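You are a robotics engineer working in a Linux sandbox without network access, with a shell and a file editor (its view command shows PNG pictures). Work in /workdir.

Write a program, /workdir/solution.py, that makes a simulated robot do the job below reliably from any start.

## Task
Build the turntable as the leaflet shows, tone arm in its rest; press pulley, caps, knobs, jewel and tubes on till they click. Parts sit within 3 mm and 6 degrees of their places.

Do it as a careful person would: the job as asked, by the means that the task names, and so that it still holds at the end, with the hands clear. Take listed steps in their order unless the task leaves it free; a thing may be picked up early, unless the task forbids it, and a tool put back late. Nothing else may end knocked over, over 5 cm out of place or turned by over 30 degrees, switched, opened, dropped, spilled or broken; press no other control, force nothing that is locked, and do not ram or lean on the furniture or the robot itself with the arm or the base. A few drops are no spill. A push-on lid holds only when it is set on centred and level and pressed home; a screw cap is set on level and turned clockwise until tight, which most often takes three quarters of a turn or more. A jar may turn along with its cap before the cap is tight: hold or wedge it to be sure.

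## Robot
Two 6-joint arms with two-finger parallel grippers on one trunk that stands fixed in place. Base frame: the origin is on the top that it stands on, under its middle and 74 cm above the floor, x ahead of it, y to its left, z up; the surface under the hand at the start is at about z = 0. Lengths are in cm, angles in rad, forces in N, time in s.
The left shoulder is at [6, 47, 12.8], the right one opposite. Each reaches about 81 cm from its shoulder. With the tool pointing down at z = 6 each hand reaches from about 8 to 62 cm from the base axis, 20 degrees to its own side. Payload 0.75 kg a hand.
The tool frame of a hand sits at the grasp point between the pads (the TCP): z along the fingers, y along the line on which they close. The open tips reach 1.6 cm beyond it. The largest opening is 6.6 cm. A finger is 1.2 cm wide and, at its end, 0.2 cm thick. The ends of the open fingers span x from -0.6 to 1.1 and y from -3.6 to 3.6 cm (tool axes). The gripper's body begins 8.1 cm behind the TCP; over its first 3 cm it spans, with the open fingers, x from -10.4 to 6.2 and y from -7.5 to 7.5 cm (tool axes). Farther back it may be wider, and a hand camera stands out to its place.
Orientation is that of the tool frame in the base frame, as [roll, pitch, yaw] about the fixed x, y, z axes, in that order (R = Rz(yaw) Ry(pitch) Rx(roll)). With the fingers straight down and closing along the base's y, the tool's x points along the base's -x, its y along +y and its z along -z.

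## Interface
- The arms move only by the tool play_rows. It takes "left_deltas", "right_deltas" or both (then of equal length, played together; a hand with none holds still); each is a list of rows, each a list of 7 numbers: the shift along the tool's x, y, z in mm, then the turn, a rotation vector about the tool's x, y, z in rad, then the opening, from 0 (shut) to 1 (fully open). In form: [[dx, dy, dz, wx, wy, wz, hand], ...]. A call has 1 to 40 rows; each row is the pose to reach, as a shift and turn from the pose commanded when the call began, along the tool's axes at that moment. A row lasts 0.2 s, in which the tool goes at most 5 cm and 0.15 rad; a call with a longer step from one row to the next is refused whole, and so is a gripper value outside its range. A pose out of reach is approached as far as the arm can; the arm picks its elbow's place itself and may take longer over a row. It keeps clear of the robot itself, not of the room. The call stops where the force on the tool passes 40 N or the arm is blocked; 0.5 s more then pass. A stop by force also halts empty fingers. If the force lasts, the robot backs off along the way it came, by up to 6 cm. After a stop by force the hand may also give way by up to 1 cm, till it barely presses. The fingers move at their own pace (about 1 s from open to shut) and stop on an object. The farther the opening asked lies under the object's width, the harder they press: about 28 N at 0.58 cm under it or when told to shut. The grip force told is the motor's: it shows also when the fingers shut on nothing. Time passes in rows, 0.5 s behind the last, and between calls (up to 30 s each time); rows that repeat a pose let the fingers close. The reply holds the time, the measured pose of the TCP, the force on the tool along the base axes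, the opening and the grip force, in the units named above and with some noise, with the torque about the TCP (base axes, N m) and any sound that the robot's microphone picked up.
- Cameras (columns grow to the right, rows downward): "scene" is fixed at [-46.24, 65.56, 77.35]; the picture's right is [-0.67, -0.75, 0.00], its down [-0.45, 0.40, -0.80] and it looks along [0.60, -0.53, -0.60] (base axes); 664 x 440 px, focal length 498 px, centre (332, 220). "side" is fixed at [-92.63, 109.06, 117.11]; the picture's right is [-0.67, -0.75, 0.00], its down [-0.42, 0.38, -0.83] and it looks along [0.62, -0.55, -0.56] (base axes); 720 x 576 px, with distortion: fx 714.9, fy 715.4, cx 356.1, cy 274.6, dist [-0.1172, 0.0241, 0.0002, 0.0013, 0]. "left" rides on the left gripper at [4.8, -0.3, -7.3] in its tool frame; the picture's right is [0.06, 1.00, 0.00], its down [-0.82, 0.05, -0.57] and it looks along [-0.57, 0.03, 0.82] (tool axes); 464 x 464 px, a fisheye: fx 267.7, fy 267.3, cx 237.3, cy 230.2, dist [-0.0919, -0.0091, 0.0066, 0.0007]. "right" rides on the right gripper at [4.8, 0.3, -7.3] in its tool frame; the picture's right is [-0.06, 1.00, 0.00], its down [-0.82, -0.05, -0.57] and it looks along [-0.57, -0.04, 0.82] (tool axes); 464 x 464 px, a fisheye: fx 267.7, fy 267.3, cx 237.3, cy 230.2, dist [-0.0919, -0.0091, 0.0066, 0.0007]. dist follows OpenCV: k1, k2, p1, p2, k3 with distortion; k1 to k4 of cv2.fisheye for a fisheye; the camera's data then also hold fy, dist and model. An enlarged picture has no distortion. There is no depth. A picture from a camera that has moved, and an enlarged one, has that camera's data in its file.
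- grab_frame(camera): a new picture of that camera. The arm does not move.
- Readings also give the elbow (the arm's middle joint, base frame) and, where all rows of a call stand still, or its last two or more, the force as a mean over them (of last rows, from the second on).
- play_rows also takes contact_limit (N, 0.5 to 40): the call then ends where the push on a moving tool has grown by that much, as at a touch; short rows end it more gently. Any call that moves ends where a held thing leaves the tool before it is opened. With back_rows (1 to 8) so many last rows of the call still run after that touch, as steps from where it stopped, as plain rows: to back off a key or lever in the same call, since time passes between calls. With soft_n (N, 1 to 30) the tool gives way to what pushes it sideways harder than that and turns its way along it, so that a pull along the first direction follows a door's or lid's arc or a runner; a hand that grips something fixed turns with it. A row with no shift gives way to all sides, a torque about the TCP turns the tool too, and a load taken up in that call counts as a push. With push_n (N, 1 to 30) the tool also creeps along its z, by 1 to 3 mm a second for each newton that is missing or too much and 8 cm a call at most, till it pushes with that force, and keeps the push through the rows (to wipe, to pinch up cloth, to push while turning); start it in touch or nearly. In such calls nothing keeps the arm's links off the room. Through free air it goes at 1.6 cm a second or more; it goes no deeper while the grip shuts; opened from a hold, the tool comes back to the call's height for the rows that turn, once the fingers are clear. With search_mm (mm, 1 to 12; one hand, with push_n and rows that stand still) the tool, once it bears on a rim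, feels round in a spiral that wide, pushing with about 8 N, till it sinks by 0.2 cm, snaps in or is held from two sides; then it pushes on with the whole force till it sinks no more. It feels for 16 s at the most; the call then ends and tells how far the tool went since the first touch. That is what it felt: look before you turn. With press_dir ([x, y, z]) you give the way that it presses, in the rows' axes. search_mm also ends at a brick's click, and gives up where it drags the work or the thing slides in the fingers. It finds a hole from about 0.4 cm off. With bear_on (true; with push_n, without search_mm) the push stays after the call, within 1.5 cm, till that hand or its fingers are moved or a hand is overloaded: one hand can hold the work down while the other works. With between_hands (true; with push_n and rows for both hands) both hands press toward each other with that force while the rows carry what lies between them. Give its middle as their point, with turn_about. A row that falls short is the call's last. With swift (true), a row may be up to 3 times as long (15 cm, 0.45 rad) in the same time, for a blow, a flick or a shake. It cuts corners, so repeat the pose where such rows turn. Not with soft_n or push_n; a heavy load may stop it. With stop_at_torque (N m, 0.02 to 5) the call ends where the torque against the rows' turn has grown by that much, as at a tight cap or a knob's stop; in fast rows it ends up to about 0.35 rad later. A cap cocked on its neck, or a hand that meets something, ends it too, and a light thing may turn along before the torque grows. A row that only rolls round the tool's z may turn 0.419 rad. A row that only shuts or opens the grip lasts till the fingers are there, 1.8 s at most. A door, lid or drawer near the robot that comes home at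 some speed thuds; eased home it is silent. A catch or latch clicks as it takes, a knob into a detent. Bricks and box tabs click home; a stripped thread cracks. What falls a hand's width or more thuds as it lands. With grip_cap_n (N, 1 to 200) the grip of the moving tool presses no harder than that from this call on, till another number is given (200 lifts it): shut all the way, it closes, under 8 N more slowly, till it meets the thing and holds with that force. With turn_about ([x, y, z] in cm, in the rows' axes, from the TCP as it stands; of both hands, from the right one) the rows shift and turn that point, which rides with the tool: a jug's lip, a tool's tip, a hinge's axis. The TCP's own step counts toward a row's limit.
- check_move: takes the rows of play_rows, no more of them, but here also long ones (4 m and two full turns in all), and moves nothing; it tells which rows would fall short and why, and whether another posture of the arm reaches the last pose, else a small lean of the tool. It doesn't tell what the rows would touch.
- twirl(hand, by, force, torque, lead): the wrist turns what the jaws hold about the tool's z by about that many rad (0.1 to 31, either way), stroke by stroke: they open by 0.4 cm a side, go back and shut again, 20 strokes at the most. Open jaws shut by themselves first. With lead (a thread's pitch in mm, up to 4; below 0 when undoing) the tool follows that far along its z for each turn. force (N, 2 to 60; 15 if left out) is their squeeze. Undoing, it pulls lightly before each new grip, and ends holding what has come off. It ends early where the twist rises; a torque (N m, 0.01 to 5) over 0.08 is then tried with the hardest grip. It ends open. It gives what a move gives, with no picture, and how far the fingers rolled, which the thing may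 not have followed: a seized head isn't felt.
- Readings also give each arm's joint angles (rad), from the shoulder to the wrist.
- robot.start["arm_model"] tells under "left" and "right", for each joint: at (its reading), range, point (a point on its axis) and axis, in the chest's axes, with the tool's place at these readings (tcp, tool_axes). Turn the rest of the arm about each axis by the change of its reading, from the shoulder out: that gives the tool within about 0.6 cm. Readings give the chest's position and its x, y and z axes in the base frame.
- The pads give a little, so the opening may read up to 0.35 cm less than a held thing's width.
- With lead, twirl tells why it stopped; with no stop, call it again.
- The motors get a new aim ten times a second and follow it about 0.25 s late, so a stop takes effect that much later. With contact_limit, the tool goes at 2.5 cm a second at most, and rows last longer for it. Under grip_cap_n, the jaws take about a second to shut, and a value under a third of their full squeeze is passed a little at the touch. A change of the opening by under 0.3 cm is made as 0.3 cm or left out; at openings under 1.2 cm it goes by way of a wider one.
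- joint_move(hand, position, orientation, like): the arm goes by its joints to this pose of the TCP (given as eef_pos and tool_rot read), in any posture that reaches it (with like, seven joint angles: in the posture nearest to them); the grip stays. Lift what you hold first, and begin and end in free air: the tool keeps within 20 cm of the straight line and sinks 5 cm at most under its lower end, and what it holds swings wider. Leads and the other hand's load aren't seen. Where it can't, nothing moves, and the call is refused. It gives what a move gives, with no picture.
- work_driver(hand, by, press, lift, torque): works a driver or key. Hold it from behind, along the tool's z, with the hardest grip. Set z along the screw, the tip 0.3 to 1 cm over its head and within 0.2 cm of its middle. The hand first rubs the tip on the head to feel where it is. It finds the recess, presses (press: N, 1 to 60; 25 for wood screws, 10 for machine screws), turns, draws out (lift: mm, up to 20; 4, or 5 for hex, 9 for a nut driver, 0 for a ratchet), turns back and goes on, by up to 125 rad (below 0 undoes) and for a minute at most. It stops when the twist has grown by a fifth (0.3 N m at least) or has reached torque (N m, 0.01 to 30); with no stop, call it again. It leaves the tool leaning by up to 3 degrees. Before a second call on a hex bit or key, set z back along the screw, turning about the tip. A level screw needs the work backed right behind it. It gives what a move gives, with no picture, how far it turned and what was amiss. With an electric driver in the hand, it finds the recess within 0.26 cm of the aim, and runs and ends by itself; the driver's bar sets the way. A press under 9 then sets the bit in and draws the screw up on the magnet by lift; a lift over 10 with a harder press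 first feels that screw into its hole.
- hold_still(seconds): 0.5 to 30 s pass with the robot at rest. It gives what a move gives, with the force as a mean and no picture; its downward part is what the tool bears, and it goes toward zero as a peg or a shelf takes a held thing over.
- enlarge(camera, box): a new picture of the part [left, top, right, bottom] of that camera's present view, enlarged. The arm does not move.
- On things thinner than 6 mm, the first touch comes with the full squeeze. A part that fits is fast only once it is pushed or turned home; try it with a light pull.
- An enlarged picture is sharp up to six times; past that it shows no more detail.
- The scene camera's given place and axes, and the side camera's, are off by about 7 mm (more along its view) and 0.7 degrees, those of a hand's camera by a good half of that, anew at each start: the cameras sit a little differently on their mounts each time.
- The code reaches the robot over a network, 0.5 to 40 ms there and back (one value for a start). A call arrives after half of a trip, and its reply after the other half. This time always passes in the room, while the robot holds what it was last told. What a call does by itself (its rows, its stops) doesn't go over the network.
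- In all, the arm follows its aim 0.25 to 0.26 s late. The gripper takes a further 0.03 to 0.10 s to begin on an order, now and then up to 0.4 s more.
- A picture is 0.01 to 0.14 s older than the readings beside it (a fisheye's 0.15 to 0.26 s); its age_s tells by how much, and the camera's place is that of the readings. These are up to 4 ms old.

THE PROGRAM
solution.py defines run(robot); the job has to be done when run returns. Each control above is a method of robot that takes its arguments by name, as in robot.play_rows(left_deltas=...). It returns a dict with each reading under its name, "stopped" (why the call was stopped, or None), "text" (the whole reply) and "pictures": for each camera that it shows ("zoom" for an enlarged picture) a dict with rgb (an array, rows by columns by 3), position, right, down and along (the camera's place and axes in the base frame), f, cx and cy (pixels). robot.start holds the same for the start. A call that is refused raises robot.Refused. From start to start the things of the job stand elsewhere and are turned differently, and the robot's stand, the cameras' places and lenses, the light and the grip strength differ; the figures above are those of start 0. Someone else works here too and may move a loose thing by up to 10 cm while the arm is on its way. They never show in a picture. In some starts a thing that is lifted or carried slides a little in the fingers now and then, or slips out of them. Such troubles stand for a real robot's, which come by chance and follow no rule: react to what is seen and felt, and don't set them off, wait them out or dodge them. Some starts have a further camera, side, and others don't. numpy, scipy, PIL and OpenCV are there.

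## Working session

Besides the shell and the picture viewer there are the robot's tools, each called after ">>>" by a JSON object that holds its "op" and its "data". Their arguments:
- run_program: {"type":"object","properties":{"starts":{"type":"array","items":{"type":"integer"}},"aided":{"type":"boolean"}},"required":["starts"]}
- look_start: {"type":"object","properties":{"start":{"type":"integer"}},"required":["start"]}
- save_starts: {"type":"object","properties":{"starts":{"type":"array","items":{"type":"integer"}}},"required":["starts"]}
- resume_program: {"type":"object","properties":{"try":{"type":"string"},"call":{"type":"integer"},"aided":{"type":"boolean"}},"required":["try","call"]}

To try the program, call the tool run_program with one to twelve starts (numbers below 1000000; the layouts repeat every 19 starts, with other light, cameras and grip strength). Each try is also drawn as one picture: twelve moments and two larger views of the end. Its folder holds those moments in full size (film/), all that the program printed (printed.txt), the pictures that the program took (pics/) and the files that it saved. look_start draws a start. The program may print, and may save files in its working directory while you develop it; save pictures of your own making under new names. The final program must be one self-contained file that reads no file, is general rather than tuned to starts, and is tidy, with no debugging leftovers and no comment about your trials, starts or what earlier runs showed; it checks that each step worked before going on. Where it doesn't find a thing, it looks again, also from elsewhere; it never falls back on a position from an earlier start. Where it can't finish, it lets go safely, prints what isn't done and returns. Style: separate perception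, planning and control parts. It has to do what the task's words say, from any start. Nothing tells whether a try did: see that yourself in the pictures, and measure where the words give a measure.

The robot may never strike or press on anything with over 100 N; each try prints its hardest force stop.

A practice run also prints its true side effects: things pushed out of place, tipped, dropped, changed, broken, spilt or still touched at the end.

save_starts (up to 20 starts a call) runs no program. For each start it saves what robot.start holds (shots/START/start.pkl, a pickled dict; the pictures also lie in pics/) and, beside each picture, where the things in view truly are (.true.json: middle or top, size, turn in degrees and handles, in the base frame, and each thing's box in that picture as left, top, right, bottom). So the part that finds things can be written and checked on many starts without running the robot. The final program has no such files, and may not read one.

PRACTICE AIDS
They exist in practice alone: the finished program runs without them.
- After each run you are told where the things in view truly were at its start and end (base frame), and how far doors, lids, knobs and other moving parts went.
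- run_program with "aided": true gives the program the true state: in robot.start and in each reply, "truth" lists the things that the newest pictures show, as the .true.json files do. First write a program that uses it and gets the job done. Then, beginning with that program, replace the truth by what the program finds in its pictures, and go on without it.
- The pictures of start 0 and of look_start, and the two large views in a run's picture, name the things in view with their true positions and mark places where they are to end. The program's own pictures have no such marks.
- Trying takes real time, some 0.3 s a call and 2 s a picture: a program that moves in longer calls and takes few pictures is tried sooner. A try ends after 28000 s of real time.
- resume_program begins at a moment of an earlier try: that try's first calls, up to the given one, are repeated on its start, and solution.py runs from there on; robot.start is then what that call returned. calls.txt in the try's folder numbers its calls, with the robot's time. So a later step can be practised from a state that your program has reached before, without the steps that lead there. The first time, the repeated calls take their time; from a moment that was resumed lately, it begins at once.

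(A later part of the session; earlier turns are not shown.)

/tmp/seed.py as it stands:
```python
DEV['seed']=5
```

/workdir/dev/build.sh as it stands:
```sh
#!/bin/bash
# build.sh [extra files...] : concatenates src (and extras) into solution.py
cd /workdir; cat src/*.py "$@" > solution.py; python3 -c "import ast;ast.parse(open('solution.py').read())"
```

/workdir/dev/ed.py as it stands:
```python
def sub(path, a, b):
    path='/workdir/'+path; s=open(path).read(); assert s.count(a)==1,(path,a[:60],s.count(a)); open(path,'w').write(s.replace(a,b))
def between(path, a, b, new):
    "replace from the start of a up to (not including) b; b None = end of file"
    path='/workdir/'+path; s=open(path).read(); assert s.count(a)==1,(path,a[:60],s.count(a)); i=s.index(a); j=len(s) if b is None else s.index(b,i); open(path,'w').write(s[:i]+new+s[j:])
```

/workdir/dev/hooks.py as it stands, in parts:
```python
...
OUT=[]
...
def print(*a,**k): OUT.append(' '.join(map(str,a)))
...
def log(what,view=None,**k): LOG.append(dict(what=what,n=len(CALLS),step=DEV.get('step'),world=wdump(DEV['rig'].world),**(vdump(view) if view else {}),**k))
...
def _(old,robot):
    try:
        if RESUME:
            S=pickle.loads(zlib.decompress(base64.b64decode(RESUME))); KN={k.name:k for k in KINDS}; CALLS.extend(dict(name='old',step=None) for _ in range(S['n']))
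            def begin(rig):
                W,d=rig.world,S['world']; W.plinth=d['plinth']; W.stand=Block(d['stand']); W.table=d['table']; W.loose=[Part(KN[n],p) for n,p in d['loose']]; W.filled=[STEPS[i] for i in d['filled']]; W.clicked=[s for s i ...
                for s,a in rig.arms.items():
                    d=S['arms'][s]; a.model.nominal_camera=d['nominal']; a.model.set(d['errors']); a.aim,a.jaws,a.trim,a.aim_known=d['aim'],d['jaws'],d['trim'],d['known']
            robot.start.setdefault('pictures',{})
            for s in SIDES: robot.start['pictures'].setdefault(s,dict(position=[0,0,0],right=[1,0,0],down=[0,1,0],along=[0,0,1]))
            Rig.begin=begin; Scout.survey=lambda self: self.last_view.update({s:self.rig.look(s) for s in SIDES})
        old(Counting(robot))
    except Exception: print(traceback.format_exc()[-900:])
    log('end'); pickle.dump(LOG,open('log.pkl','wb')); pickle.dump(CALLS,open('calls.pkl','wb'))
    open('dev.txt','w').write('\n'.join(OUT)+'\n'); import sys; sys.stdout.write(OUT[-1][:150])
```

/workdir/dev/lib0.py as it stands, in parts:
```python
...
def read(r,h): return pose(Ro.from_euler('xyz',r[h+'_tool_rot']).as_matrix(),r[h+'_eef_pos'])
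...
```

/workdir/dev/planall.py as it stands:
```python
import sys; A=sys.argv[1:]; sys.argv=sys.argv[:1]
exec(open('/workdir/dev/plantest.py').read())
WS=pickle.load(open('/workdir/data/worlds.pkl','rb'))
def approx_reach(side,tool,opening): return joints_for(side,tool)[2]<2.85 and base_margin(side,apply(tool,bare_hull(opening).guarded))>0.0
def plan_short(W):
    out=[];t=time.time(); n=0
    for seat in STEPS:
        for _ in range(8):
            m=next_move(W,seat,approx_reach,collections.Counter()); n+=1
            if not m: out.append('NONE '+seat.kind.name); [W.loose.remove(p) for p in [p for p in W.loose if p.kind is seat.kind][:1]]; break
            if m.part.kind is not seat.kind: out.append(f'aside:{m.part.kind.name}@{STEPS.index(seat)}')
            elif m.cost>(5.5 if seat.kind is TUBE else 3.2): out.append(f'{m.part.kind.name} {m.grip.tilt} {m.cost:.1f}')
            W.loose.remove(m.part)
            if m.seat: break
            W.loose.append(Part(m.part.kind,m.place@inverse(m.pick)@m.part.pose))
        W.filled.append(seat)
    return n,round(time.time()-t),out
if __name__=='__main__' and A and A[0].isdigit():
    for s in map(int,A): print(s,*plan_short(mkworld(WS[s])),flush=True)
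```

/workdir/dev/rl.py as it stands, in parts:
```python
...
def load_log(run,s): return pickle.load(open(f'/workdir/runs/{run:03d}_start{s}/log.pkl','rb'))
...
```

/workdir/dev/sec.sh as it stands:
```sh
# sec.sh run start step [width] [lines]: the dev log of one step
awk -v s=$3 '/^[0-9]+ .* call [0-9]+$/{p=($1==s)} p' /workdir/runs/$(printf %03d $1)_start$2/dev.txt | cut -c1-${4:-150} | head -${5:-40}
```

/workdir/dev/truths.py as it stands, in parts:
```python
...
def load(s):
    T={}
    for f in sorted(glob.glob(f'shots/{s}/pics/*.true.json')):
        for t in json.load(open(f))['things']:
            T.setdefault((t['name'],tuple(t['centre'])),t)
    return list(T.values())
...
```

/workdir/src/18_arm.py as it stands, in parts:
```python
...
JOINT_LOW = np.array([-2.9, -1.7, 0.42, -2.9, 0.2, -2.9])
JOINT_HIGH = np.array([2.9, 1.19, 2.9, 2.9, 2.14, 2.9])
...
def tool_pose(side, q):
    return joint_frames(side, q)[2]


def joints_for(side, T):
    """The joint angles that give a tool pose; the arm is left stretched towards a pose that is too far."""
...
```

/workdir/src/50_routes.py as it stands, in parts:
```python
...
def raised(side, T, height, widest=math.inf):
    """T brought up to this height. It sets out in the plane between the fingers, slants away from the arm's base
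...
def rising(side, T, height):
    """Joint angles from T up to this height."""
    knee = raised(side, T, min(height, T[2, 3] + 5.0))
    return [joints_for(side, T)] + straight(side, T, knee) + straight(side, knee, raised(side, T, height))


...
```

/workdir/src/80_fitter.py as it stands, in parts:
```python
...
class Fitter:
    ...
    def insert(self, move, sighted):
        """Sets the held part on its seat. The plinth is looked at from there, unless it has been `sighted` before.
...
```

```bash
cd /workdir && for s in 73 74 76; do d=runs/047_start$s; ls -la --time-style=full-iso $d | tail -n +4 | awk '{print $5,$7,$9}' | tr '\n' ';'; echo; ls $d/pics | wc -l; ls -la --time-style=full-iso $d/pics | tail -1; cat $d/printed.txt | tail -5; head -30 $d/fault.txt; done; for s in 72 75 77 78 79 80 81 82 83; do echo $s $(stat -c %y runs/047_start$s/solution.py runs/047_start$s/dev.txt | cut -c12-19); done; bash dev/sec.sh 47 81 11 170 50;
```

```text
12288 06:54:39.882098813 .link;0 06:48:35.422083441 fault.txt;4096 06:54:37.426098710 pics;0 06:48:35.033069044 printed.txt;154267 06:48:34.720540020 solution.py;
108
-rw-r--r-- 1 agent agent 229622 1970-01-01 00:00:00.000000000 +0000 166_left.png
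4096 06:55:01.434099722 .link;0 06:48:35.794083457 fault.txt;4096 06:54:22.926127376 pics;0 06:48:35.367773313 printed.txt;154267 06:48:35.054158789 solution.py;
98
-rw-r--r-- 1 agent agent 232464 1970-01-01 00:00:00.000000000 +0000 145_left.png
12288 06:54:39.878098813 .link;0 06:48:35.754083455 fault.txt;4096 06:54:39.846098812 pics;0 06:48:35.291929829 printed.txt;154267 06:48:34.973468071 solution.py;
108
-rw-r--r-- 1 agent agent 236075 1970-01-01 00:00:00.000000000 +0000 155_left.png
72 06:48:47 07:22:02
75 06:49:13 07:25:35
77 06:48:33 07:21:00
78 06:49:15 07:21:15
79 06:48:51 07:25:43
80 06:48:51 07:22:56
81 06:49:09 07:26:28
82 06:49:14 07:24:58
83 06:48:51 07:22:30
11 tube call 351
 move  right 0 50 ly seat [38.65, -55.8, 1.08] cost 3.6 cpu 0
 hover 0.63 [38.66, -55.75, 1.05]
 held 0.46 [-0.02, -0.01, 0.03] [0.0, 0.0, -0.0]
 down [-0.27, -0.18, 1.12] [0.6, 0.57] [-0.18, -0.23]
 held 0.45 [-0.09, 0.0, -0.03] [-0.0, 1.0, 0.0]
 down [-0.31, -0.17, 1.13] [0.59, 0.55] [-0.32, -0.19]
 held 0.49 [-0.08, -0.0, -0.08] [0.0, 1.0, -0.0]
 down [-0.22, -0.07, 1.19] [0.63, 0.62] [-0.15, -0.21]
 held 0.43 [-0.02, -0.0, -0.02] [0.0, 1.0, -0.0]
 down [-0.12, -0.24, 1.24] [0.58, 0.57] [-0.24, -0.16]
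 held 0.39 [-0.07, -0.0, -0.03] [0.0, 1.0, -0.0]
 down [0.08, -0.22, 1.26] [0.62, 0.64] [-0.08, -0.2]
 held 0.39 [-0.0, -0.01, -0.01] [0.0, 0.0, -0.0]
 down [-0.2, -0.03, 1.22] [0.59, 0.6] [-0.08, -0.22]
 held 0.37 [0.0, -0.0, -0.01] [0.0, 0.0, -0.0]
 down [0.0, -0.1, 1.31] [0.65, 0.71] [-0.07, -0.29]
tube: it does not go onto its seat; trying again
   jump right 431 [-0.3, 0.31, -0.12, 0.05, -0.67, -0.55]
 held 0.49 [0.02, 0.0, -0.01] [-0.0, 0.0, 0.0]
  hint tube t90 [38.5, -56.2, 1.1]  e0.46 c0.86 g0.89=0.64 call 441
  verdict 1 tube t90 [38.5, -56.2, 1.0]  0.62 0.23 call 444
  verdict 2 tube t90 [38.5, -56.2, 1.0]  0.65 0.29 call 447
 search find_again ['tube'] -> [] calls 9
 move  right 0 45 ly seat [31.52, -37.71, 1.08] cost 3.75 cpu 5
 hover 0.63 [31.42, -37.68, 1.06]
 held 0.45 [0.01, -0.0, 0.01] [-0.0, 0.0, 0.0]
 down [-0.0, 0.02, 1.17] [0.22] [0.12, -0.03]
 press 0,0,2 (12,-3,22)  4,4,15 (-4,1,5)  6,9,18 (-17,8,-6) snap 5,3,-5 (-11,3,-3)  CLICK
```

```bash
cd /workdir && cat dev/drops.py dev/dr.py; python3 - <<'EOF'
exec(open('/workdir/dev/ed.py').read())
sub('/workdir/dev/hooks.py',"    log('end'); pickle","    import resource; OUT.insert(-1,f'rss {resource.getrusage(resource.RUSAGE_SELF).ru_maxrss//1024} cpu {time.process_time():.0f}')\n    log('end'); pickle")
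EOF
echo "DEV['seed']=7; DEV['most']=400" > /tmp/seed.py; dev/build.sh dev/hooks.py /tmp/seed.py dev/drops.py
```

```text
# drops each part (of the steps in DEV['drop']) once on its way; goes on after a defeat
DEV.setdefault('drop',set(range(20))); DEV.setdefault('seed',0)
@hook(Arm,'rows_to')
def _(old,self,aims,jaws):
    rows=old(self,aims,jaws)
    if DEV.get('step') in DEV['drop'] and DEV.get('phase') in('insert','put_down') and self.load and len(rows)>12:
        DEV['drop'].discard(DEV['step']); R=np.random.default_rng([DEV['seed'],DEV['step'],int(abs(self.model.errors[0])*1e4)])
        k=int(R.integers(3,7) if R.random()<0.5 else R.integers(5,len(rows)-6)); DEV['aim']=aims[k+3]
        rows=[r[:6]+[jaws if i<k else 1.0] for i,r in enumerate(rows[:k+4])]; say('  DROP row',k,'of',len(aims),tool_pose(self.side,aims[k+1])[:3,3].round())
    return rows
@hook(Arm,'play')
def _(old,self,aims):
    try: old(self,aims)
    finally:
        if 'aim' in DEV: self.aim=DEV.pop('aim').copy(); CALLS[-1]['aim2']=self.aim.copy()
@hook(Rig,'look')
def _(old,self,side):
    if len(CALLS)>DEV.get('cap',1e9): raise Defeat('dev call cap')
    return old(self,side)
@hook(Fitter,'fit')
def _(old,self,seat):
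    DEV['cap']=len(CALLS)+DEV.get('most',220)
    try: old(self,seat)
    except Defeat as e:
        if 'dev stop' in str(e): raise
        say('  DEFEAT',e); DEV['cap']=1e9; self.stand_down(); self.in_doubt=None
        if STEPS.index(seat) in(0,3,14,17,18): raise
# dr.py run [starts] : one line per step of a drop run
import sys,glob,re
for f in sorted(glob.glob(f'/workdir/runs/{int(sys.argv[1]):03d}_start*/dev.txt')):
    if sys.argv[2:] and f.split('start')[1].split('/')[0] not in sys.argv[2:]: continue
    print('==',f.split('/')[-2]); out=[]
    for l in open(f):
        l=l.rstrip()
        if m:=re.match(r'(\d+) (.*) call (\d+)',l): out.append([f'{m[1]} {m[2]} @{m[3]}:'])
        elif not out: continue
        elif 'DROP' in l: out[-1].append('DROP'+l[l.index('['):].replace('.0','').replace(' ',''))
        elif m:=re.match(r' move (.*?) ?(left|right) (\S+) (\S+) (\S+) (\S+) (\[.*\])',l): out[-1].append(f"{m[1]}{m[2][0]}{m[4]}{m[5]}{'>'*(m[6]=='relay')}"+(str([round(x) for x in eval(m[7])]).replace(' ','') if any('DROP' in o or '!' in o for o in out[-1]) else ''))
        elif m:=re.match(r' search find_again (.*) -> (.*) calls (\d+)',l): out[-1].append(f"S{m[3]}{'x'*(m[1]==m[2])}")
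        elif 'trying again' in l and 'not hold' not in l: out[-1].append('!'+l.split(': ')[1].split(';')[0][-22:])
        elif 'trying again' in l and not out[-1][-1].startswith('DROP'): out[-1].append('!lost')
        elif 'DEFEAT' in l or 'Traceback' in l or 'Stopped' in l: out[-1].append(l.strip())
    for o in out:
        if len(o)>2: print(' '.join(o)[:330])Traceback (most recent call last):
  File "<stdin>", line 2, in <module>
  File "<string>", line 2, in sub
FileNotFoundError: [Errno 2] No such file or directory: '/workdir//workdir/dev/hooks.py'
```

>>> {"op": "run_program", "data": {"starts": [60,62,64,65,66,69,70,72], "aided": true}}

```text
start 60: the program ran to its end; ended at 3910 s after 1799 calls; force stops 1, the hardest at 42 N; side effects: rp clip on the floor; picture: runs/048_start60/film.png
truly, at the start (base frame, cm): turntable plinth middle [30.0, 13.2, 5.5], turned -88.0 degrees; motor middle [13.0, 11.6, 2.3], turned -114.0 degrees; idler wheel middle [8.5, 35.1, 0.5], turned -22.0 degrees; thrust bearing middle [13.9, 69.9, 0.6], turned 71.0 degrees; drive drum middle [10.0, 26.0, 1.3], turned -65.0 degrees; platter middle [32.1, 55.2, 1.9], turned 12.0 degrees; counterweight middle [28.1, -16.4, 0.7], turned -57.0 degrees; arm rest middle [36.4, -10.7, 2.9], turned -108.0 degrees; arm pillar middle [17.4, -35.7, 2.9], turned -147.0 degrees; capacitor middle [43.6, -11.9, 1.9], turned 98.0 degrees; tone arm middle [22.1, -7.5, 1.6], turned -93.0 degrees; motor pulley middle [34.5, -17.0, 0.7], turned 150.0 degrees; idler cap middle [54.2, -16.2, 0.6], turned 130.0 degrees; spindle cap middle [15.7, -27.4, 0.7], turned -48.0 degrees; lamp jewel middle [20.0, -22.0, 0.7], turned 141.0 degrees; plain knob middle [8.4,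 4.4, 0.9], turned 167.0 degrees
truly, at the end (base frame, cm): turntable plinth middle [30.0, 13.1, 5.5], turned -88.0 degrees; motor middle [30.0, 26.0, 4.5], turned -97.0 degrees; idler wheel middle [32.1, 24.3, 6.5], turned 10.0 degrees; thrust bearing middle [30.2, 20.2, 5.2], turned -80.0 degrees; drive drum middle [30.3, 20.1, 7.0], turned -62.0 degrees; platter middle [30.2, 20.2, 8.1], turned -62.0 degrees; counterweight middle [39.0, 7.2, 11.0], turned 7.0 degrees; arm rest middle [26.7, 6.8, 7.5], turned 92.0 degrees; arm pillar middle [35.7, 7.1, 7.5], turned 153.0 degrees; capacitor middle [38.8, 12.3, 6.5], turned -5.0 degrees; tone arm middle [30.2, 6.9, 10.1], turned -88.0 degrees; motor pulley middle [30.0, 26.0, 6.5], turned -136.0 degrees; idler cap middle [65.7, -48.0, -73.3], turned 25.0 degrees; spindle cap middle [36.3, 46.1, 0.9], turned -88.0 degrees; lamp jewel middle [21.1, 11.0, 5.5], turned 71.0 degrees; plain knob middle [21.2, 27.7, 5.7], turned 109.0 degrees
Not done: idler cap, spindle cap

start 62: the program ran to its end; ended at 1968 s after 973 calls; force stops 0; side effects: none; picture: runs/048_start62/film.png
truly, at the start (base frame, cm): turntable plinth middle [31.7, -4.7, 5.5], turned -160.0 degrees; motor middle [8.3, 34.5, 2.3], turned -125.0 degrees; idler wheel middle [27.0, 43.7, 0.5], turned -177.0 degrees; thrust bearing middle [15.7, 22.9, 0.6], turned -32.0 degrees; drive drum middle [42.2, 45.4, 1.3], turned 101.0 degrees; platter middle [34.7, 26.2, 1.9], turned -82.0 degrees; counterweight middle [33.5, -43.6, 0.7], turned -118.0 degrees; arm rest middle [26.4, -49.7, 2.9], turned 9.0 degrees; arm pillar middle [27.7, -56.2, 2.9], turned -79.0 degrees; capacitor middle [33.0, -32.3, 1.9], turned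 84.0 degrees; tone arm middle [33.5, -23.8, 1.6], turned -90.0 degrees; motor pulley middle [20.8, -43.2, 0.7], turned -142.0 degrees; idler cap middle [21.8, -54.8, 0.6], turned -118.0 degrees; spindle cap middle [31.3, -27.7, 0.7], turned -153.0 degrees; lamp jewel middle [40.8, -41.5, 0.7], turned 120.0 degrees; plain knob middle [45.7, -32.6, 0.9], turned -56.0 degrees
truly, at the end (base frame, cm): turntable plinth middle [31.7, -4.7, 5.5], turned -160.0 degrees; motor middle [43.9, -0.9, 4.5], turned -17.0 degrees; idler wheel middle [43.0, -3.3, 6.5], turned -52.0 degrees; thrust bearing middle [38.5, -2.8, 5.2], turned 108.0 degrees; drive drum middle [38.5, -2.8, 7.1], turned 63.0 degrees; platter middle [37.9, -0.3, 9.7], turned -110.0 degrees; counterweight middle [33.5, -43.6, 0.7], turned -118.0 degrees; arm rest middle [26.4, -49.7, 2.9], turned 9.0 degrees; arm pillar middle [27.7, -56.2, 2.9], turned -79.0 degrees; capacitor middle [33.5, -13.4, 6.5], turned 51.0 degrees; tone arm middle [8.3, -17.9, 1.6], turned 1.0 degrees; motor pulley middle [43.9, -0.9, 6.5], turned 108.0 degrees; idler cap middle [43.0, -3.2, 7.5], turned -23.0 degrees; spindle cap middle [33.1, -27.5, 0.7], turned -155.0 degrees; lamp jewel middle [27.0, 3.2, 5.5], turned -178.0 degrees; plain knob middle [15.9, -1.6, 5.7], turned 10.0 degrees
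Not done: platter, spindle cap, arm rest, arm pillar, tone arm, counterweight

start 64: the program ran to its end; ended at 3762 s after 1690 calls; force stops 0; side effects: none; picture: runs/048_start64/film.png
truly, at the start (base frame, cm): turntable plinth middle [32.0, 8.0, 5.5], turned -90.0 degrees; motor middle [21.1, 49.0, 2.3], turned -122.0 degrees; idler wheel middle [12.6, 26.1, 0.5], turned -95.0 degrees; thrust bearing middle [18.6, 40.3, 0.6], turned 65.0 degrees; drive drum middle [10.9, 18.4, 1.3], turned -74.0 degrees; platter middle [40.6, 44.0, 1.9], turned 41.0 degrees; counterweight middle [12.7, -26.4, 0.7], turned -100.0 degrees; arm rest middle [17.9, -3.0, 2.9], turned -141.0 degrees; arm pillar middle [24.4, -15.4, 2.9], turned -176.0 degrees; capacitor middle [55.7, -27.4, 1.9], turned -103.0 degrees; tone arm middle [45.8, 3.4, 1.6], turned -180.0 degrees; motor pulley middle [9.9, 12.3, 0.7], turned 38.0 degrees; idler cap middle [43.1, -30.7, 0.6], turned -44.0 degrees; spindle cap middle [10.6, -17.9, 0.7], turned -53.0 degrees; lamp jewel middle [15.8, -16.5, 0.7], turned -109.0 degrees; plain knob middle [33.2, -19.3, 0.9], turned 51.0 degrees
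truly, at the end (base frame, cm): turntable plinth middle [32.0, 8.0, 5.5], turned -90.0 degrees; motor middle [32.5, 20.8, 4.5], turned 164.0 degrees; idler wheel middle [34.4, 19.1, 6.5], turned 102.0 degrees; drive drum middle [32.5, 15.0, 7.0], turned -35.0 degrees; platter middle [32.5, 15.0, 8.1], turned 0.0 degrees; counterweight middle [12.7, -26.4, 0.7], turned -100.0 degrees; arm rest middle [28.5, 1.8, 7.5], turned 91.0 degrees; arm pillar middle [37.5, 1.8, 7.5], turned 106.0 degrees; capacitor middle [40.8, 6.7, 6.5], turned 124.0 degrees; tone arm middle [39.1, 7.1, 6.2], turned -43.0 degrees; motor pulley middle [32.5, 20.8, 6.5], turned 82.0 degrees; spindle cap middle [32.5, 15.0, 10.9], turned -48.0 degrees; lamp jewel middle [23.0, 6.2, 5.5], turned 129.0 degrees; plain knob middle [23.8, -5.8, 5.7], turned -165.0 degrees; plain knob middle [23.7, 22.9, 5.7], turned -10.0 degrees; plain knob middle [28.2, -5.8, 5.7], turned 74.0 degrees
Not done: tone arm, counterweight

start 65: the program ran to its end; ended at 2056 s after 992 calls; force stops 0; side effects: none; picture: runs/048_start65/film.png
truly, at the start (base frame, cm): turntable plinth middle [25.2, 0.2, 5.5], turned 180.0 degrees; motor middle [25.6, 17.2, 2.3], turned 148.0 degrees; idler wheel middle [16.5, 25.7, 0.5], turned 45.0 degrees; thrust bearing middle [3.2, 28.1, 0.6], turned 14.0 degrees; drive drum middle [20.4, 55.2, 1.3], turned -24.0 degrees; platter middle [34.5, 36.6, 1.9], turned 154.0 degrees; counterweight middle [13.6, -24.5, 0.7], turned -68.0 degrees; arm rest middle [24.4, -23.9, 2.9], turned 179.0 degrees; arm pillar middle [20.7, -42.3, 2.9], turned -117.0 degrees; capacitor middle [31.4, -23.8, 1.9], turned 173.0 degrees; tone arm middle [34.3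, -14.8, 1.6], turned -91.0 degrees; motor pulley middle [42.2, -32.0, 0.7], turned 38.0 degrees; idler cap middle [35.1, -29.4, 0.6], turned -49.0 degrees; spindle cap middle [35.4, -35.4, 0.7], turned 122.0 degrees; lamp jewel middle [26.9, -20.0, 0.7], turned -102.0 degrees; plain knob middle [42.4, -20.4, 0.9], turned 162.0 degrees
truly, at the end (base frame, cm): turntable plinth middle [25.2, 0.3, 5.5], turned 180.0 degrees; motor middle [37.9, -0.4, 4.5], turned 81.0 degrees; idler wheel middle [36.3, -2.3, 6.5], turned 44.0 degrees; thrust bearing middle [32.2, -0.3, 5.2], turned 45.0 degrees; drive drum middle [32.2, -0.3, 7.0], turned -112.0 degrees; platter middle [32.2, -0.2, 8.1], turned 80.0 degrees; counterweight middle [18.9, -8.6, 11.0], turned -61.0 degrees; arm rest middle [19.0, 3.8, 7.5], turned 179.0 degrees; arm pillar middle [18.9, -5.2, 7.5], turned -61.0 degrees; capacitor middle [23.9, -8.5, 6.5], turned 54.0 degrees; tone arm middle [19.0, 0.3, 10.1], turned 179.0 degrees; idler cap middle [36.3, -2.2, 7.5], turned 6.0 degrees; spindle cap middle [32.2, -0.3, 10.8], turned -110.0 degrees; lamp jewel middle [23.4, 9.3, 5.5], turned 79.0 degrees; plain knob middle [11.4, 8.6, 5.7], turned -7.0 degrees; plain knob middle [11.4, 4.2, 5.7], turned 94.0 degrees
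The turntable is built.

start 66: the program ran to its end; ended at 2308 s after 1119 calls; force stops 0; side effects: none; picture: runs/048_start66/film.png
truly, at the start (base frame, cm): turntable plinth middle [25.0, 12.6, 5.5], turned 4.0 degrees; motor middle [16.8, 39.0, 2.3], turned 169.0 degrees; idler wheel middle [15.3, 29.4, 0.5], turned 91.0 degrees; thrust bearing middle [27.5, 46.7, 0.6], turned -12.0 degrees; drive drum middle [20.3, 55.6, 1.3], turned -80.0 degrees; platter middle [43.3, 46.8, 1.9], turned -120.0 degrees; counterweight middle [32.8, -12.1, 0.7], turned -49.0 degrees; arm rest middle [47.0, -32.6, 2.9], turned 75.0 degrees; arm pillar middle [19.0, -10.9, 2.9], turned 36.0 degrees; capacitor middle [23.7, -46.1, 1.9], turned 169.0 degrees; tone arm middle [25.3, -33.4, 1.6], turned 142.0 degrees; motor pulley middle [43.8, -27.1, 0.7], turned 23.0 degrees; idler cap middle [49.5, -41.3, 0.6], turned -133.0 degrees; spindle cap middle [48.4, 4.1, 0.7], turned -44.0 degrees; lamp jewel middle [39.7, -29.9, 0.7], turned -178.0 degrees; plain knob middle [13.1, -5.0, 0.9], turned -157.0 degrees
truly, at the end (base frame, cm): turntable plinth middle [24.9, 12.7, 5.5], turned 5.0 degrees; motor middle [12.1, 12.2, 4.5], turned 115.0 degrees; idler wheel middle [13.6, 14.3, 6.5], turned -42.0 degrees; drive drum middle [17.9, 12.7, 7.0], turned -156.0 degrees; platter middle [17.9, 12.7, 8.1], turned 156.0 degrees; counterweight middle [30.3, 22.1, 11.0], turned 106.0 degrees; arm rest middle [31.4, 9.7, 7.5], turned -175.0 degrees; arm pillar middle [30.6, 18.8, 7.5], turned -115.0 degrees; capacitor middle [25.3, 21.6, 6.5], turned 108.0 degrees; tone arm middle [31.1, 13.3, 10.1], turned 5.0 degrees; motor pulley middle [12.1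, 12.3, 6.7], turned -150.0 degrees; idler cap middle [13.6, 14.3, 7.5], turned 36.0 degrees; spindle cap middle [17.9, 12.7, 10.8], turned 82.0 degrees; lamp jewel middle [27.4, 3.9, 5.5], turned 7.0 degrees; plain knob middle [10.7, 3.3, 5.7], turned -166.0 degrees; plain knob middle [39.0, 10.1, 5.7], turned 109.0 degrees
The turntable is built.

start 69: the program ran to its end; ended at 907 s after 402 calls; force stops 0; side effects: none; picture: runs/048_start69/film.png
truly, at the start (base frame, cm): turntable plinth middle [32.8, 10.2, 5.5], turned -91.0 degrees; motor middle [12.3, 24.0, 2.3], turned 99.0 degrees; idler wheel middle [17.1, 32.8, 0.5], turned 1.0 degrees; thrust bearing middle [25.1, 42.3, 0.6], turned -21.0 degrees; drive drum middle [38.7, 53.8, 1.3], turned 55.0 degrees; platter middle [38.0, 38.5, 1.9], turned -90.0 degrees; counterweight middle [17.2, 3.8, 0.7], turned 102.0 degrees; arm rest middle [43.1, -21.1, 2.9], turned -168.0 degrees; arm pillar middle [25.3, -19.6, 2.9], turned 131.0 degrees; capacitor middle [24.2, -45.7, 1.9], turned -151.0 degrees; tone arm middle [47.3, 12.9, 1.6], turned 180.0 degrees; motor pulley middle [49.2, -1.6, 0.7], turned -137.0 degrees; idler cap middle [16.2, -31.4, 0.6], turned -47.0 degrees; spindle cap middle [40.0, -29.7, 0.7], turned -177.0 degrees; lamp jewel middle [15.4, -10.9, 0.7], turned -164.0 degrees; plain knob middle [32.4, -42.2, 0.9], turned -14.0 degrees
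truly, at the end (base frame, cm): turntable plinth middle [32.8, 10.2, 5.5], turned -91.0 degrees; motor middle [33.6, 23.1, 4.5], turned 112.0 degrees; idler wheel middle [35.5, 21.3, 6.5], turned -22.0 degrees; thrust bearing middle [33.4, 17.2, 5.2], turned -96.0 degrees; drive drum middle [38.7, 51.9, 1.3], turned 53.0 degrees; platter middle [38.0, 38.5, 1.9], turned -90.0 degrees; counterweight middle [17.2, 3.8, 0.7], turned 102.0 degrees; arm rest middle [43.1, -21.1, 2.9], turned -168.0 degrees; arm pillar middle [25.3, -19.6, 2.9], turned 131.0 degrees; capacitor middle [24.2, -45.7, 1.9], turned -151.0 degrees; tone arm middle [47.3, 12.9, 1.6], turned 180.0 degrees; motor pulley middle [33.6, 23.1, 6.5], turned 158.0 degrees; idler cap middle [16.2, -31.4, 0.6], turned -47.0 degrees; lamp jewel middle [15.4, -10.9, 0.7], turned -164.0 degrees; plain knob middle [32.4, -42.2, 0.9], turned -14.0 degrees; plain knob middle [36.0, -23.5, 0.9], turned 37.0 degrees
Not done: drive drum, idler cap, lamp jewel, knob, knob, knob, capacitor, tube, tube, tube, platter, spindle cap, arm rest, arm pillar, tone arm, coun

start 70: the program ran to its end; ended at 2192 s after 1053 calls; force stops 0; side effects: none; picture: runs/048_start70/film.png
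truly, at the start (base frame, cm): turntable plinth middle [22.1, 5.3, 5.5], turned 101.0 degrees; motor middle [1.6, 20.6, 2.3], turned -151.0 degrees; idler wheel middle [19.0, 32.9, 0.5], turned 161.0 degrees; thrust bearing middle [42.2, 51.7, 0.6], turned 45.0 degrees; drive drum middle [26.5, 53.2, 1.3], turned 121.0 degrees; platter middle [39.2, 36.3, 1.9], turned 98.0 degrees; counterweight middle [40.2, -2.1, 0.7], turned -44.0 degrees; arm rest middle [34.5, -33.8, 2.9], turned -158.0 degrees; arm pillar middle [27.1, -51.3, 2.9], turned 133.0 degrees; capacitor middle [26.9, -36.6, 1.9], turned -137.0 degrees; tone arm middle [47.3, -20.7, 1.6], turned -173.0 degrees; motor pulley middle [22.8, -21.7, 0.7], turned 13.0 degrees; idler cap middle [34.3, -23.5, 0.6], turned 129.0 degrees; spindle cap middle [9.8, -19.8, 0.7], turned 113.0 degrees; lamp jewel middle [19.6, -40.9, 0.7], turned -128.0 degrees; plain knob middle [27.0, -20.1, 0.9], turned -118.0 degrees
truly, at the end (base frame, cm): turntable plinth middle [22.1, 5.3, 5.5], turned 101.0 degrees; motor middle [24.0, -7.4, 4.5], turned -139.0 degrees; idler wheel middle [21.8, -6.0, 6.5], turned 36.0 degrees; thrust bearing middle [23.0, -1.7, 5.2], turned -30.0 degrees; drive drum middle [22.9, -1.7, 7.0], turned 39.0 degrees; platter middle [22.9, -1.7, 8.1], turned 12.0 degrees; counterweight middle [12.2, 9.7, 11.0], turned -124.0 degrees; arm rest middle [24.3, 12.1, 7.5], turned 101.0 degrees; arm pillar middle [15.5, 10.3, 7.5], turned -7.0 degrees; capacitor middle [13.2, 4.7, 6.5], turned -88.0 degrees; tone arm middle [20.9, 11.3, 10.1], turned 101.0 degrees; motor pulley middle [24.0, -7.4, 6.5], turned 70.0 degrees; idler cap middle [21.8, -6.1, 7.5], turned 70.0 degrees; spindle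 cap middle [22.9, -1.7, 10.8], turned 13.0 degrees; lamp jewel middle [30.6, 8.8, 5.5], turned 124.0 degrees; plain knob middle [23.2, 19.6, 5.7], turned -92.0 degrees
The turntable is built.

start 72: the program ran to its end; ended at 2949 s after 1420 calls; force stops 0; side effects: none; picture: runs/048_start72/film.png
truly, at the start (base frame, cm): turntable plinth middle [30.7, -12.9, 5.5], turned 92.0 degrees; motor middle [2.9, 25.9, 2.3], turned 86.0 degrees; idler wheel middle [13.5, 5.2, 0.5], turned -79.0 degrees; thrust bearing middle [27.5, 36.7, 0.6], turned -47.0 degrees; drive drum middle [13.4, 16.1, 1.3], turned 117.0 degrees; platter middle [38.8, 21.1, 1.9], turned -12.0 degrees; counterweight middle [21.7, -40.8, 0.7], turned -88.0 degrees; arm rest middle [45.8, -29.1, 2.9], turned -42.0 degrees; arm pillar middle [33.5, -56.2, 2.9], turned -6.0 degrees; capacitor middle [42.8, -64.7, 1.9], turned -170.0 degrees; tone arm middle [33.6, -35.0, 1.6], turned -88.0 degrees; motor pulley middle [32.0, -41.1, 0.7], turned -46.0 degrees; idler cap middle [26.8, -40.7, 0.6], turned -77.0 degrees; spindle cap middle [27.4, -54.6, 0.7], turned 123.0 degrees; lamp jewel middle [18.8, -45.9, 0.7], turned 52.0 degrees; plain knob middle [34.7, -49.3, 0.9], turned 173.0 degrees
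truly, at the end (base frame, cm): turntable plinth middle [30.7, -13.0, 5.5], turned 92.0 degrees; motor middle [30.7, -25.8, 4.5], turned -152.0 degrees; idler wheel middle [28.6, -24.1, 6.5], turned -50.0 degrees; thrust bearing middle [30.4, -20.0, 5.2], turned -109.0 degrees; drive drum middle [30.4, -20.0, 7.0], turned 71.0 degrees; platter middle [30.4, -20.0, 8.1], turned -36.0 degrees; counterweight middle [26.8, -21.3, 9.4], turned -88.0 degrees; arm rest middle [34.0, -6.7, 7.5], turned 92.0 degrees; arm pillar middle [25.0, -7.0, 7.5], turned 93.0 degrees; capacitor middle [21.9, -12.1, 6.5], turned -74.0 degrees; tone arm middle [30.4, -6.8, 10.1], turned 91.0 degrees; motor pulley middle [30.7, -25.8, 6.5], turned -62.0 degrees; idler cap middle [28.6, -24.2, 7.5], turned 105.0 degrees; spindle cap middle [30.4, -20.0, 10.8], turned 76.0 degrees; lamp jewel middle [39.6, -10.9, 5.5], turned 112.0 degrees; plain knob middle [38.4, 1.1, 5.7], turned -153.0 degrees
Not done: counterweight
```

```bash
cd /workdir; grep -c DROP runs/048_*/dev.txt | sed 's/runs.//; s/.dev.txt//' | tr '\n' ' '; echo; python3 dev/dr.py 48 | grep -E "==|DEFEAT|Trace|Stopped|!|S[0-9]{3}"; tail -5 runs/048_start69/dev.txt | cut -c1-300
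```

```text
048_start60:20 048_start62:15 048_start64:19 048_start65:20 048_start66:20 048_start69:5 048_start70:20 048_start72:20 
== 048_start60
5 idler cap @310: r0up> DROP[42,-10,21] DEFEAT dev call cap
9 knob @855: l-135DOWN> DROP[3,17,11] S10 r-135DOWN>[4,15,1] ! right arm was stopped S12 r-125DOWN>[4,15,1] r50ly[20,-20,1]
15 spindle cap @1204: r-12up> DROP[15,8,10] S178 l50ly[32,28,10] l50ly[31,28,10] DEFEAT dev call cap
== 048_start62
14 platter @683: l12up DROP[38,-2,18] S233 l-12up[38,-1,10] DEFEAT the plinth is not to be found Stopped: the plinth is not to be found.
== 048_start64
0 motor @60: tone arml0up> DROP[8,15,13] !e left arm was stopped S12 tone arml0up>[46,4,2] l0up[21,49,2]
11 tube @639: r50ly DROP[37,-42,11] S9 r45ly[41,-46,1] ! way for the right arm r45ly[41,-46,1] ! way for the right arm r45ly[41,-46,1] ! way for the right arm l90ly>[17,6,1] l50ly[6,17,1]
12 tube @693: r45ly ! way for the right arm r45ly[41,-46,1] ! way for the right arm r45ly[41,-46,1] ! way for the right arm r-90ly>[41,-46,1] DROP[37,-36,5] S9 r50ly[40,-42,1]
14 platter @781: l0up DROP[40,28,19] S9 l-12up[41,35,2] l-12up[40,35,2] !s not go onto its seat S9 l12up[40,35,2] !came down on something S12 l0up[40,35,2] !came down on something S12 l-12up[41,35,2] l-12up[40,36,2] !s not go onto its seat S12 l12up[41,35,2] !came down on something S14 l20up[40,35,3]
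18 tone arm @1286: l0up DROP[39,8,20] S217 !ms to lie out of reach S22 !ms to lie out of reach DEFEAT dev call cap Stopped: dev call cap.
== 048_start65
== 048_start66
1 motor pulley @111: r12up DROP[43,-16,16] S16 r145DOWN>[46,-20,1] l-45ly[13,-17,1] l-45ly[13,-18,1] !it is not in its place S23 l-58ly[12,8,6]
== 048_start69
4 drive drum @220: l0up DROP[34,17,18] S2x S0x DEFEAT the drive drum is not to be found
5 idler cap @230: r-12up> !r way for the left arm !r way for the left arm !r way for the left arm !r way for the left arm !r way for the left arm !r way for the left arm !r way for the left arm !r way for the left arm !r way for the left arm !r way for the left arm !r way for the left arm !r way for the left arm !r way for the l
6 lamp jewel @232: l12up !r way for the left arm r12up[15,-11,1] !r way for the left arm l-12up[15,-11,1] !r way for the left arm r-12up[15,-11,1] !r way for the left arm l12up[15,-11,1] !r way for the left arm r12up[15,-11,1] !r way for the left arm ! right arm was stopped ! right arm was stopped ! right arm was stopped ! right
7 knob @284: ! right arm was stopped ! right arm was stopped ! right arm was stopped r0up>[36,-23,1] !r way for the left arm r-12up>[36,-23,1] !r way for the left arm r12up>[36,-23,1] !r way for the left arm r0up>[36,-23,1] !r way for the left arm r-12up>[36,-23,1] !r way for the left arm r12up>[36,-23,1] !r way for the left arm
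8 knob @306: r0up !r way for the left arm r12up[36,-23,1] !r way for the left arm r-12up[36,-23,1] !r way for the left arm r0up[36,-23,1] !r way for the left arm r12up[36,-23,1] !r way for the left arm r-12up[36,-23,1] !r way for the left arm r-20up[5,-32,1] !r way for the left arm !r way for the left arm !r way for the left arm
9 knob @320: r0up !r way for the left arm r-12up[36,-23,1] !r way for the left arm r12up[36,-23,1] !r way for the left arm r0up[36,-23,1] !r way for the left arm r-12up[36,-23,1] !r way for the left arm r12up[36,-23,1] !r way for the left arm r-20up[5,-32,1] !r way for the left arm !r way for the left arm !r way for the left arm
10 capacitor @334: r0up> !r way for the left arm r-12up>[25,-45,2] !r way for the left arm !r way for the left arm !r way for the left arm !r way for the left arm !r way for the left arm !r way for the left arm !r way for the left arm !r way for the left arm !r way for the left arm !r way for the left arm !r way for the left arm
11 tube @338: r50ly !r way for the left arm !r way for the left arm !r way for the left arm !r way for the left arm !r way for the left arm !r way for the left arm !r way for the left arm !r way for the left arm !r way for the left arm !r way for the left arm !r way for the left arm !r way for the left arm !r way for the left ar
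12 tube @340: r50ly !r way for the left arm !r way for the left arm !r way for the left arm !r way for the left arm !r way for the left arm !r way for the left arm !r way for the left arm !r way for the left arm !r way for the left arm !r way for the left arm !r way for the left arm !r way for the left arm !r way for the left ar
13 tube @342: r50ly !r way for the left arm !r way for the left arm !r way for the left arm !r way for the left arm !r way for the left arm !r way for the left arm !r way for the left arm !r way for the left arm !r way for the left arm !r way for the left arm !r way for the left arm !r way for the left arm !r way for the left ar
14 platter @344: l0up !r way for the left arm !e left arm was stopped !e left arm was stopped !e left arm was stopped !e left arm was stopped !e left arm was stopped !e left arm was stopped !e left arm was stopped !e left arm was stopped !e left arm was stopped !e left arm was stopped !e left arm was stopped !e left arm was stop
== 048_start70
13 tube @651: l50ly DROP[46,-4,17] S12 l45ly[46,-5,1] !it is not in its place S10 l90ly>[13,28,1] r45ly[29,1,6]
== 048_start72
19 counterweight @1018: r0up DROP[25,-13,19] S164 l-58ly[50,6,1] l-58ly[51,5,1] S21 !ms to lie out of reach S41 !ms to lie out of reach S61 r125ly>[51,-23,1] DEFEAT dev call cap
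   ! short 400 empty_hand as far as the arm can: row 4 (row 4: joint 5 at its end (1 is at the shoulder); short by 0.4 cm and 0.07 rad) | right_eef_pos: [22.05, -44.12, 64.01] | right_tool_rot: [3.087, 1.082, -3.025] | right_contact
While clearing the hands: the left arm was stopped
   ! short 402 empty_hand as far as the arm can: row 1 (row 1: joint 5 at its end (1 is at the shoulder); short by 0.3 cm and 0.017 rad) | right_eef_pos: [22.05, -44.12, 64.01] | right_tool_rot: [3.087, 1.082, -3.025] | right_contac
While clearing the hands: the left arm was stopped
Not done: drive drum, idler cap, lamp jewel, knob, knob, knob, capacitor, tube, tube, tube, platter, spindle cap, arm rest, arm pillar, tone arm, counterweight
```

```bash
cd /workdir && bash dev/sec.sh 48 69 4 200 10; bash dev/sec.sh 48 66 1 200 60 | grep -v "hint\|verdict"; bash dev/sec.sh 48 64 12 150 8; cat > /tmp/t14.py <<'EOF'
exec(open('/workdir/dev/planall.py').read())
C=pickle.load(open('/workdir/runs/048_start69/calls.pkl','rb'))
for i,c in list(enumerate(C,1))[225:231]:
    if 'read' in c: print(i,c['name'],c['side'],np.round(c['read'],3),tool_pose(c['side'],c['read'])[:3,3].round(1))
print(JOINT_LOW,JOINT_HIGH)
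q=[c for c in C[:230] if 'read' in c][-1]['read']; T=tool_pose('left',q)
for h in (22,26,30): print(np.round(rising('left',T,h)[-1],3))
print(np.round(joints_for('left',T),3))
L=load_log(48,64); l=[l for l in L if l['what']=='move' and l['step']==12][0]; pickle.dump(l,open('/tmp/m64.pkl','wb'))
T=raised('right',l['pick'],l['pick'][2,3]+3.3)
print(np.round(joints_for('right',l['pick']),3))
for h in (6,10,14,22,30): print(np.round(rising('right',T,h)[-1],3))
EOF
python3 /tmp/t14.py; cat src/18_arm.py | sed -n 1,52p
```

```text
4 drive drum call 220
 move  left 0 0 up seat [38.38, 54.06, 1.15] cost 1.01 cpu 0
 hover 0.67 [38.36, 54.25, 1.06]
  DROP row 19 of 26 [34.0, 17.0, 18.0]
   ! 226 insert stopped in row 7 (left hand): the held thing left the tool; the commanded pose is now the  None
drive drum: the left hand does not hold the part; trying again
   jump left 229 [-81.55, 41.52, -24.77, -0.79, -18.02, 10.69]
A viewpoint is left out: no clear way for the left arm
A viewpoint is left out: no clear way for the left arm
A viewpoint is left out: no clear way for the left arm
1 motor pulley call 111
 move  right 0 12 up seat [44.46, -26.81, 0.69] cost 1.65 cpu 0
 hover 0.7 [44.42, -26.58, 0.7]
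  DROP row 7 of 27 [43.0, -16.0, 16.0]
   ! 118 insert  thud
motor pulley: the right hand does not hold the part; trying again
 search find_again ['motor pulley'] -> [] calls 16
 move  right 0 145 DOWN relay [46.12, -20.42, 0.67] cost 8.3 cpu 18
 hover 0.68 [45.98, -20.33, 0.66]
 held 0.44 [0.0, -0.03, -0.03] [0.0, -1.0, 0.0]
 move  left 0 -45 ly seat [12.92, -16.77, 0.74] cost 4.04 cpu 2
 hover 0.56 [13.49, -17.92, 0.78]
 hover 0.19 [12.97, -16.47, 0.71]
 move  left 0 -45 ly seat [13.49, -17.92, 0.78] cost 3.98 cpu 1
 hover 0.57 [13.53, -17.88, 0.77]
 held 0.37 [-0.52, 0.0, 0.48] [-0.0, 0.0, -0.0]
 down [-0.04, 0.02, 1.39] [0.23] [0.04, -0.04]
 press 0,-1,2 (4,-4,23)  2,-3,12 (-7,-16,-2)  2,-3,11 (-20,-58,-87)  0,4,-1 (-18,-53,-84)  
 after 0.09 0.34 NONE
 after 0.01 0.11 NONE
 after 0.07 0.22 NONE
 after 0.05 0.06 NONE
motor pulley: it is not in its place; trying again
 search search_tiles ['motor pulley'] -> [] calls 21
 search find_again ['motor pulley'] -> [] calls 23
 move  left 0 -58 ly seat [12.32, 8.07, 5.67] cost 4.07 cpu 13
 hover 0.64 [12.35, 8.06, 5.42]
 held 0.5 [-0.07, -0.01, -0.03] [0.0, 1.0, 0.0]
 down [-0.01, -0.0, 1.44] [0.37] [0.06, 0.02]
   ! 228 press_home  pop
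 press 0,-2,4 (6,2,37)  2,-5,9 (-3,19,13)  6,-8,16 (-23,30,-16)  5,-8,26 (-26,31,-19) snap 0,0,0 (-22,29,-9) pop CLICK
12 tube call 693
 move  right 0 45 ly seat [41.37, -46.06, 1.09] cost 3.91 cpu 2
tube: no clear way for the right arm; trying again
 move  right 0 45 ly seat [41.37, -46.06, 1.09] cost 4.21 cpu 3
tube: no clear way for the right arm; trying again
 move  right 0 45 ly seat [41.37, -46.06, 1.09] cost 4.51 cpu 3
tube: no clear way for the right arm; trying again
 move  right 0 -90 ly relay [41.37, -46.06, 1.09] cost 4.6 cpu 3
226 play_rows left [ 0.228 -0.05   1.885 -0.042  1.282 -0.155] [39.2 53.9 15.3]
227 play_rows left [ 0.227 -0.05   1.885 -0.04   1.284 -0.154] [39.2 53.9 15.3]
228 play_rows left [ 0.095 -0.269  1.976 -0.012  1.39  -0.301] [34.3 49.4 19.3]
229 play_rows left [ 1.511 -1.019  2.298 -0.029  1.804  0.203] [ 7.  54.4 22.3]
230 joint_move left [ 1.512 -1.018  2.298 -0.031  1.805  0.201] [ 7.  54.4 22.3]
231 play_rows right [ 0.132 -0.352  1.793  0.016  1.719  0.02 ] [ 30.4 -43.4  26.9]
[-2.9  -1.7   0.42 -2.9   0.2  -2.9 ] [2.9  1.19 2.9  2.9  2.14 2.9 ]
[ 1.512 -1.018  2.298 -0.031  1.805  0.201]
[ 1.516 -0.973  2.157 -0.032  1.902  0.202]
[ 1.516 -0.914  1.996 -0.033  2.004  0.199]
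[ 1.512 -1.018  2.298 -0.031  1.805  0.201]
[ 0.09   0.024  2.647 -2.812  0.326 -0.209]
[ 0.09  -0.154  2.611 -2.309  0.141 -0.723]
[ 0.09  -0.289  2.551 -0.811  0.144 -2.231]
[ 0.09  -0.39   2.472 -0.362  0.297 -2.689]
[ 0.09  -0.5    2.267 -0.184  0.602 -2.884]
[ 0.09  -0.517  2.011 -0.136  0.872 -2.949]
# =============================================================================
# The robot: kinematics of an arm, and the shape of a hand
# =============================================================================

SIDES = ("left", "right")
SHOULDER = {"left": np.array([6.0, 47.0, 12.8]), "right": np.array([6.0, -47.0, 12.8])}
UPPER_ARM, ELBOW_KINK = math.hypot(30.0, 5.955), math.atan2(5.955, 30.0)
FOREARM, WRIST_TO_TOOL = 30.0, 19.97

# Joints: waist, shoulder, elbow, forearm roll, wrist pitch, wrist roll. The limits leave room for calibration.
JOINT_LOW = np.array([-2.9, -1.7, 0.42, -2.9, 0.2, -2.9])
JOINT_HIGH = np.array([2.9, 1.19, 2.9, 2.9, 2.14, 2.9])
JOINT_STIFFNESS = np.array([43.0, 265.0, 227.0, 10.4, 37.0, 10.4])     # N m / rad


def joint_frames(side, q):
    """The axis of each joint, a point on that axis, and the tool's pose."""
    waist = rot_z(q[0])
    elbow = SHOULDER[side] + waist @ rot_y(q[1] + ELBOW_KINK)[:, 2] * UPPER_ARM
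    forearm = waist @ rot_y(q[1] + q[2]) @ rot_z(q[3])
    wrist = elbow + forearm[:, 2] * FOREARM
    tool = forearm @ rot_y(q[4]) @ rot_z(q[5])
    axes = np.array([UP, waist[:, 1], waist[:, 1], forearm[:, 2], forearm[:, 1], tool[:, 2]])
    points = np.array([SHOULDER[side], SHOULDER[side], elbow, wrist, wrist, wrist])
    return axes, points, pose(wrist + tool[:, 2] * WRIST_TO_TOOL, tool)


def tool_pose(side, q):
    return joint_frames(side, q)[2]


def joints_for(side, T):
    """The joint angles that give a tool pose; the arm is left stretched towards a pose that is too far."""
    wrist = T[:3, 3] - WRIST_TO_TOOL * T[:3, 2] - SHOULDER[side]
    waist, out = math.atan2(wrist[1], wrist[0]), math.hypot(wrist[0], wrist[1])
    cosine = min(max((wrist @ wrist - UPPER_ARM ** 2 - FOREARM ** 2) / (2 * UPPER_ARM * FOREARM), -1.0), 1.0)
    bend = math.acos(cosine)
    lean = math.atan2(out, wrist[2]) - math.atan2(FOREARM * math.sin(bend), UPPER_ARM + FOREARM * cosine)
    M = (rot_z(waist) @ rot_y(lean + bend)).T @ T[:3, :3]
    return np.array([waist, lean - ELBOW_KINK, bend + ELBOW_KINK, math.atan2(M[1, 2], M[0, 2]),
                     math.acos(min(max(M[2, 2], -1.0), 1.0)), math.atan2(M[2, 1], -M[2, 0])])


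def within_limits(q, slack=0.0):
    return bool(np.all((q > JOINT_LOW - slack) & (q < JOINT_HIGH + slack)))


def gravity_load(side, q):
    """Roughly the torque (N m) that the arm's own weight puts on each joint."""
    axes, points, tool = joint_frames(side, q)
    shoulder, elbow, wrist = points[1:4]
    links = [(0.8, shoulder + 0.65 * (elbow - shoulder), 2), (0.9, (elbow + wrist) / 2, 3),
```

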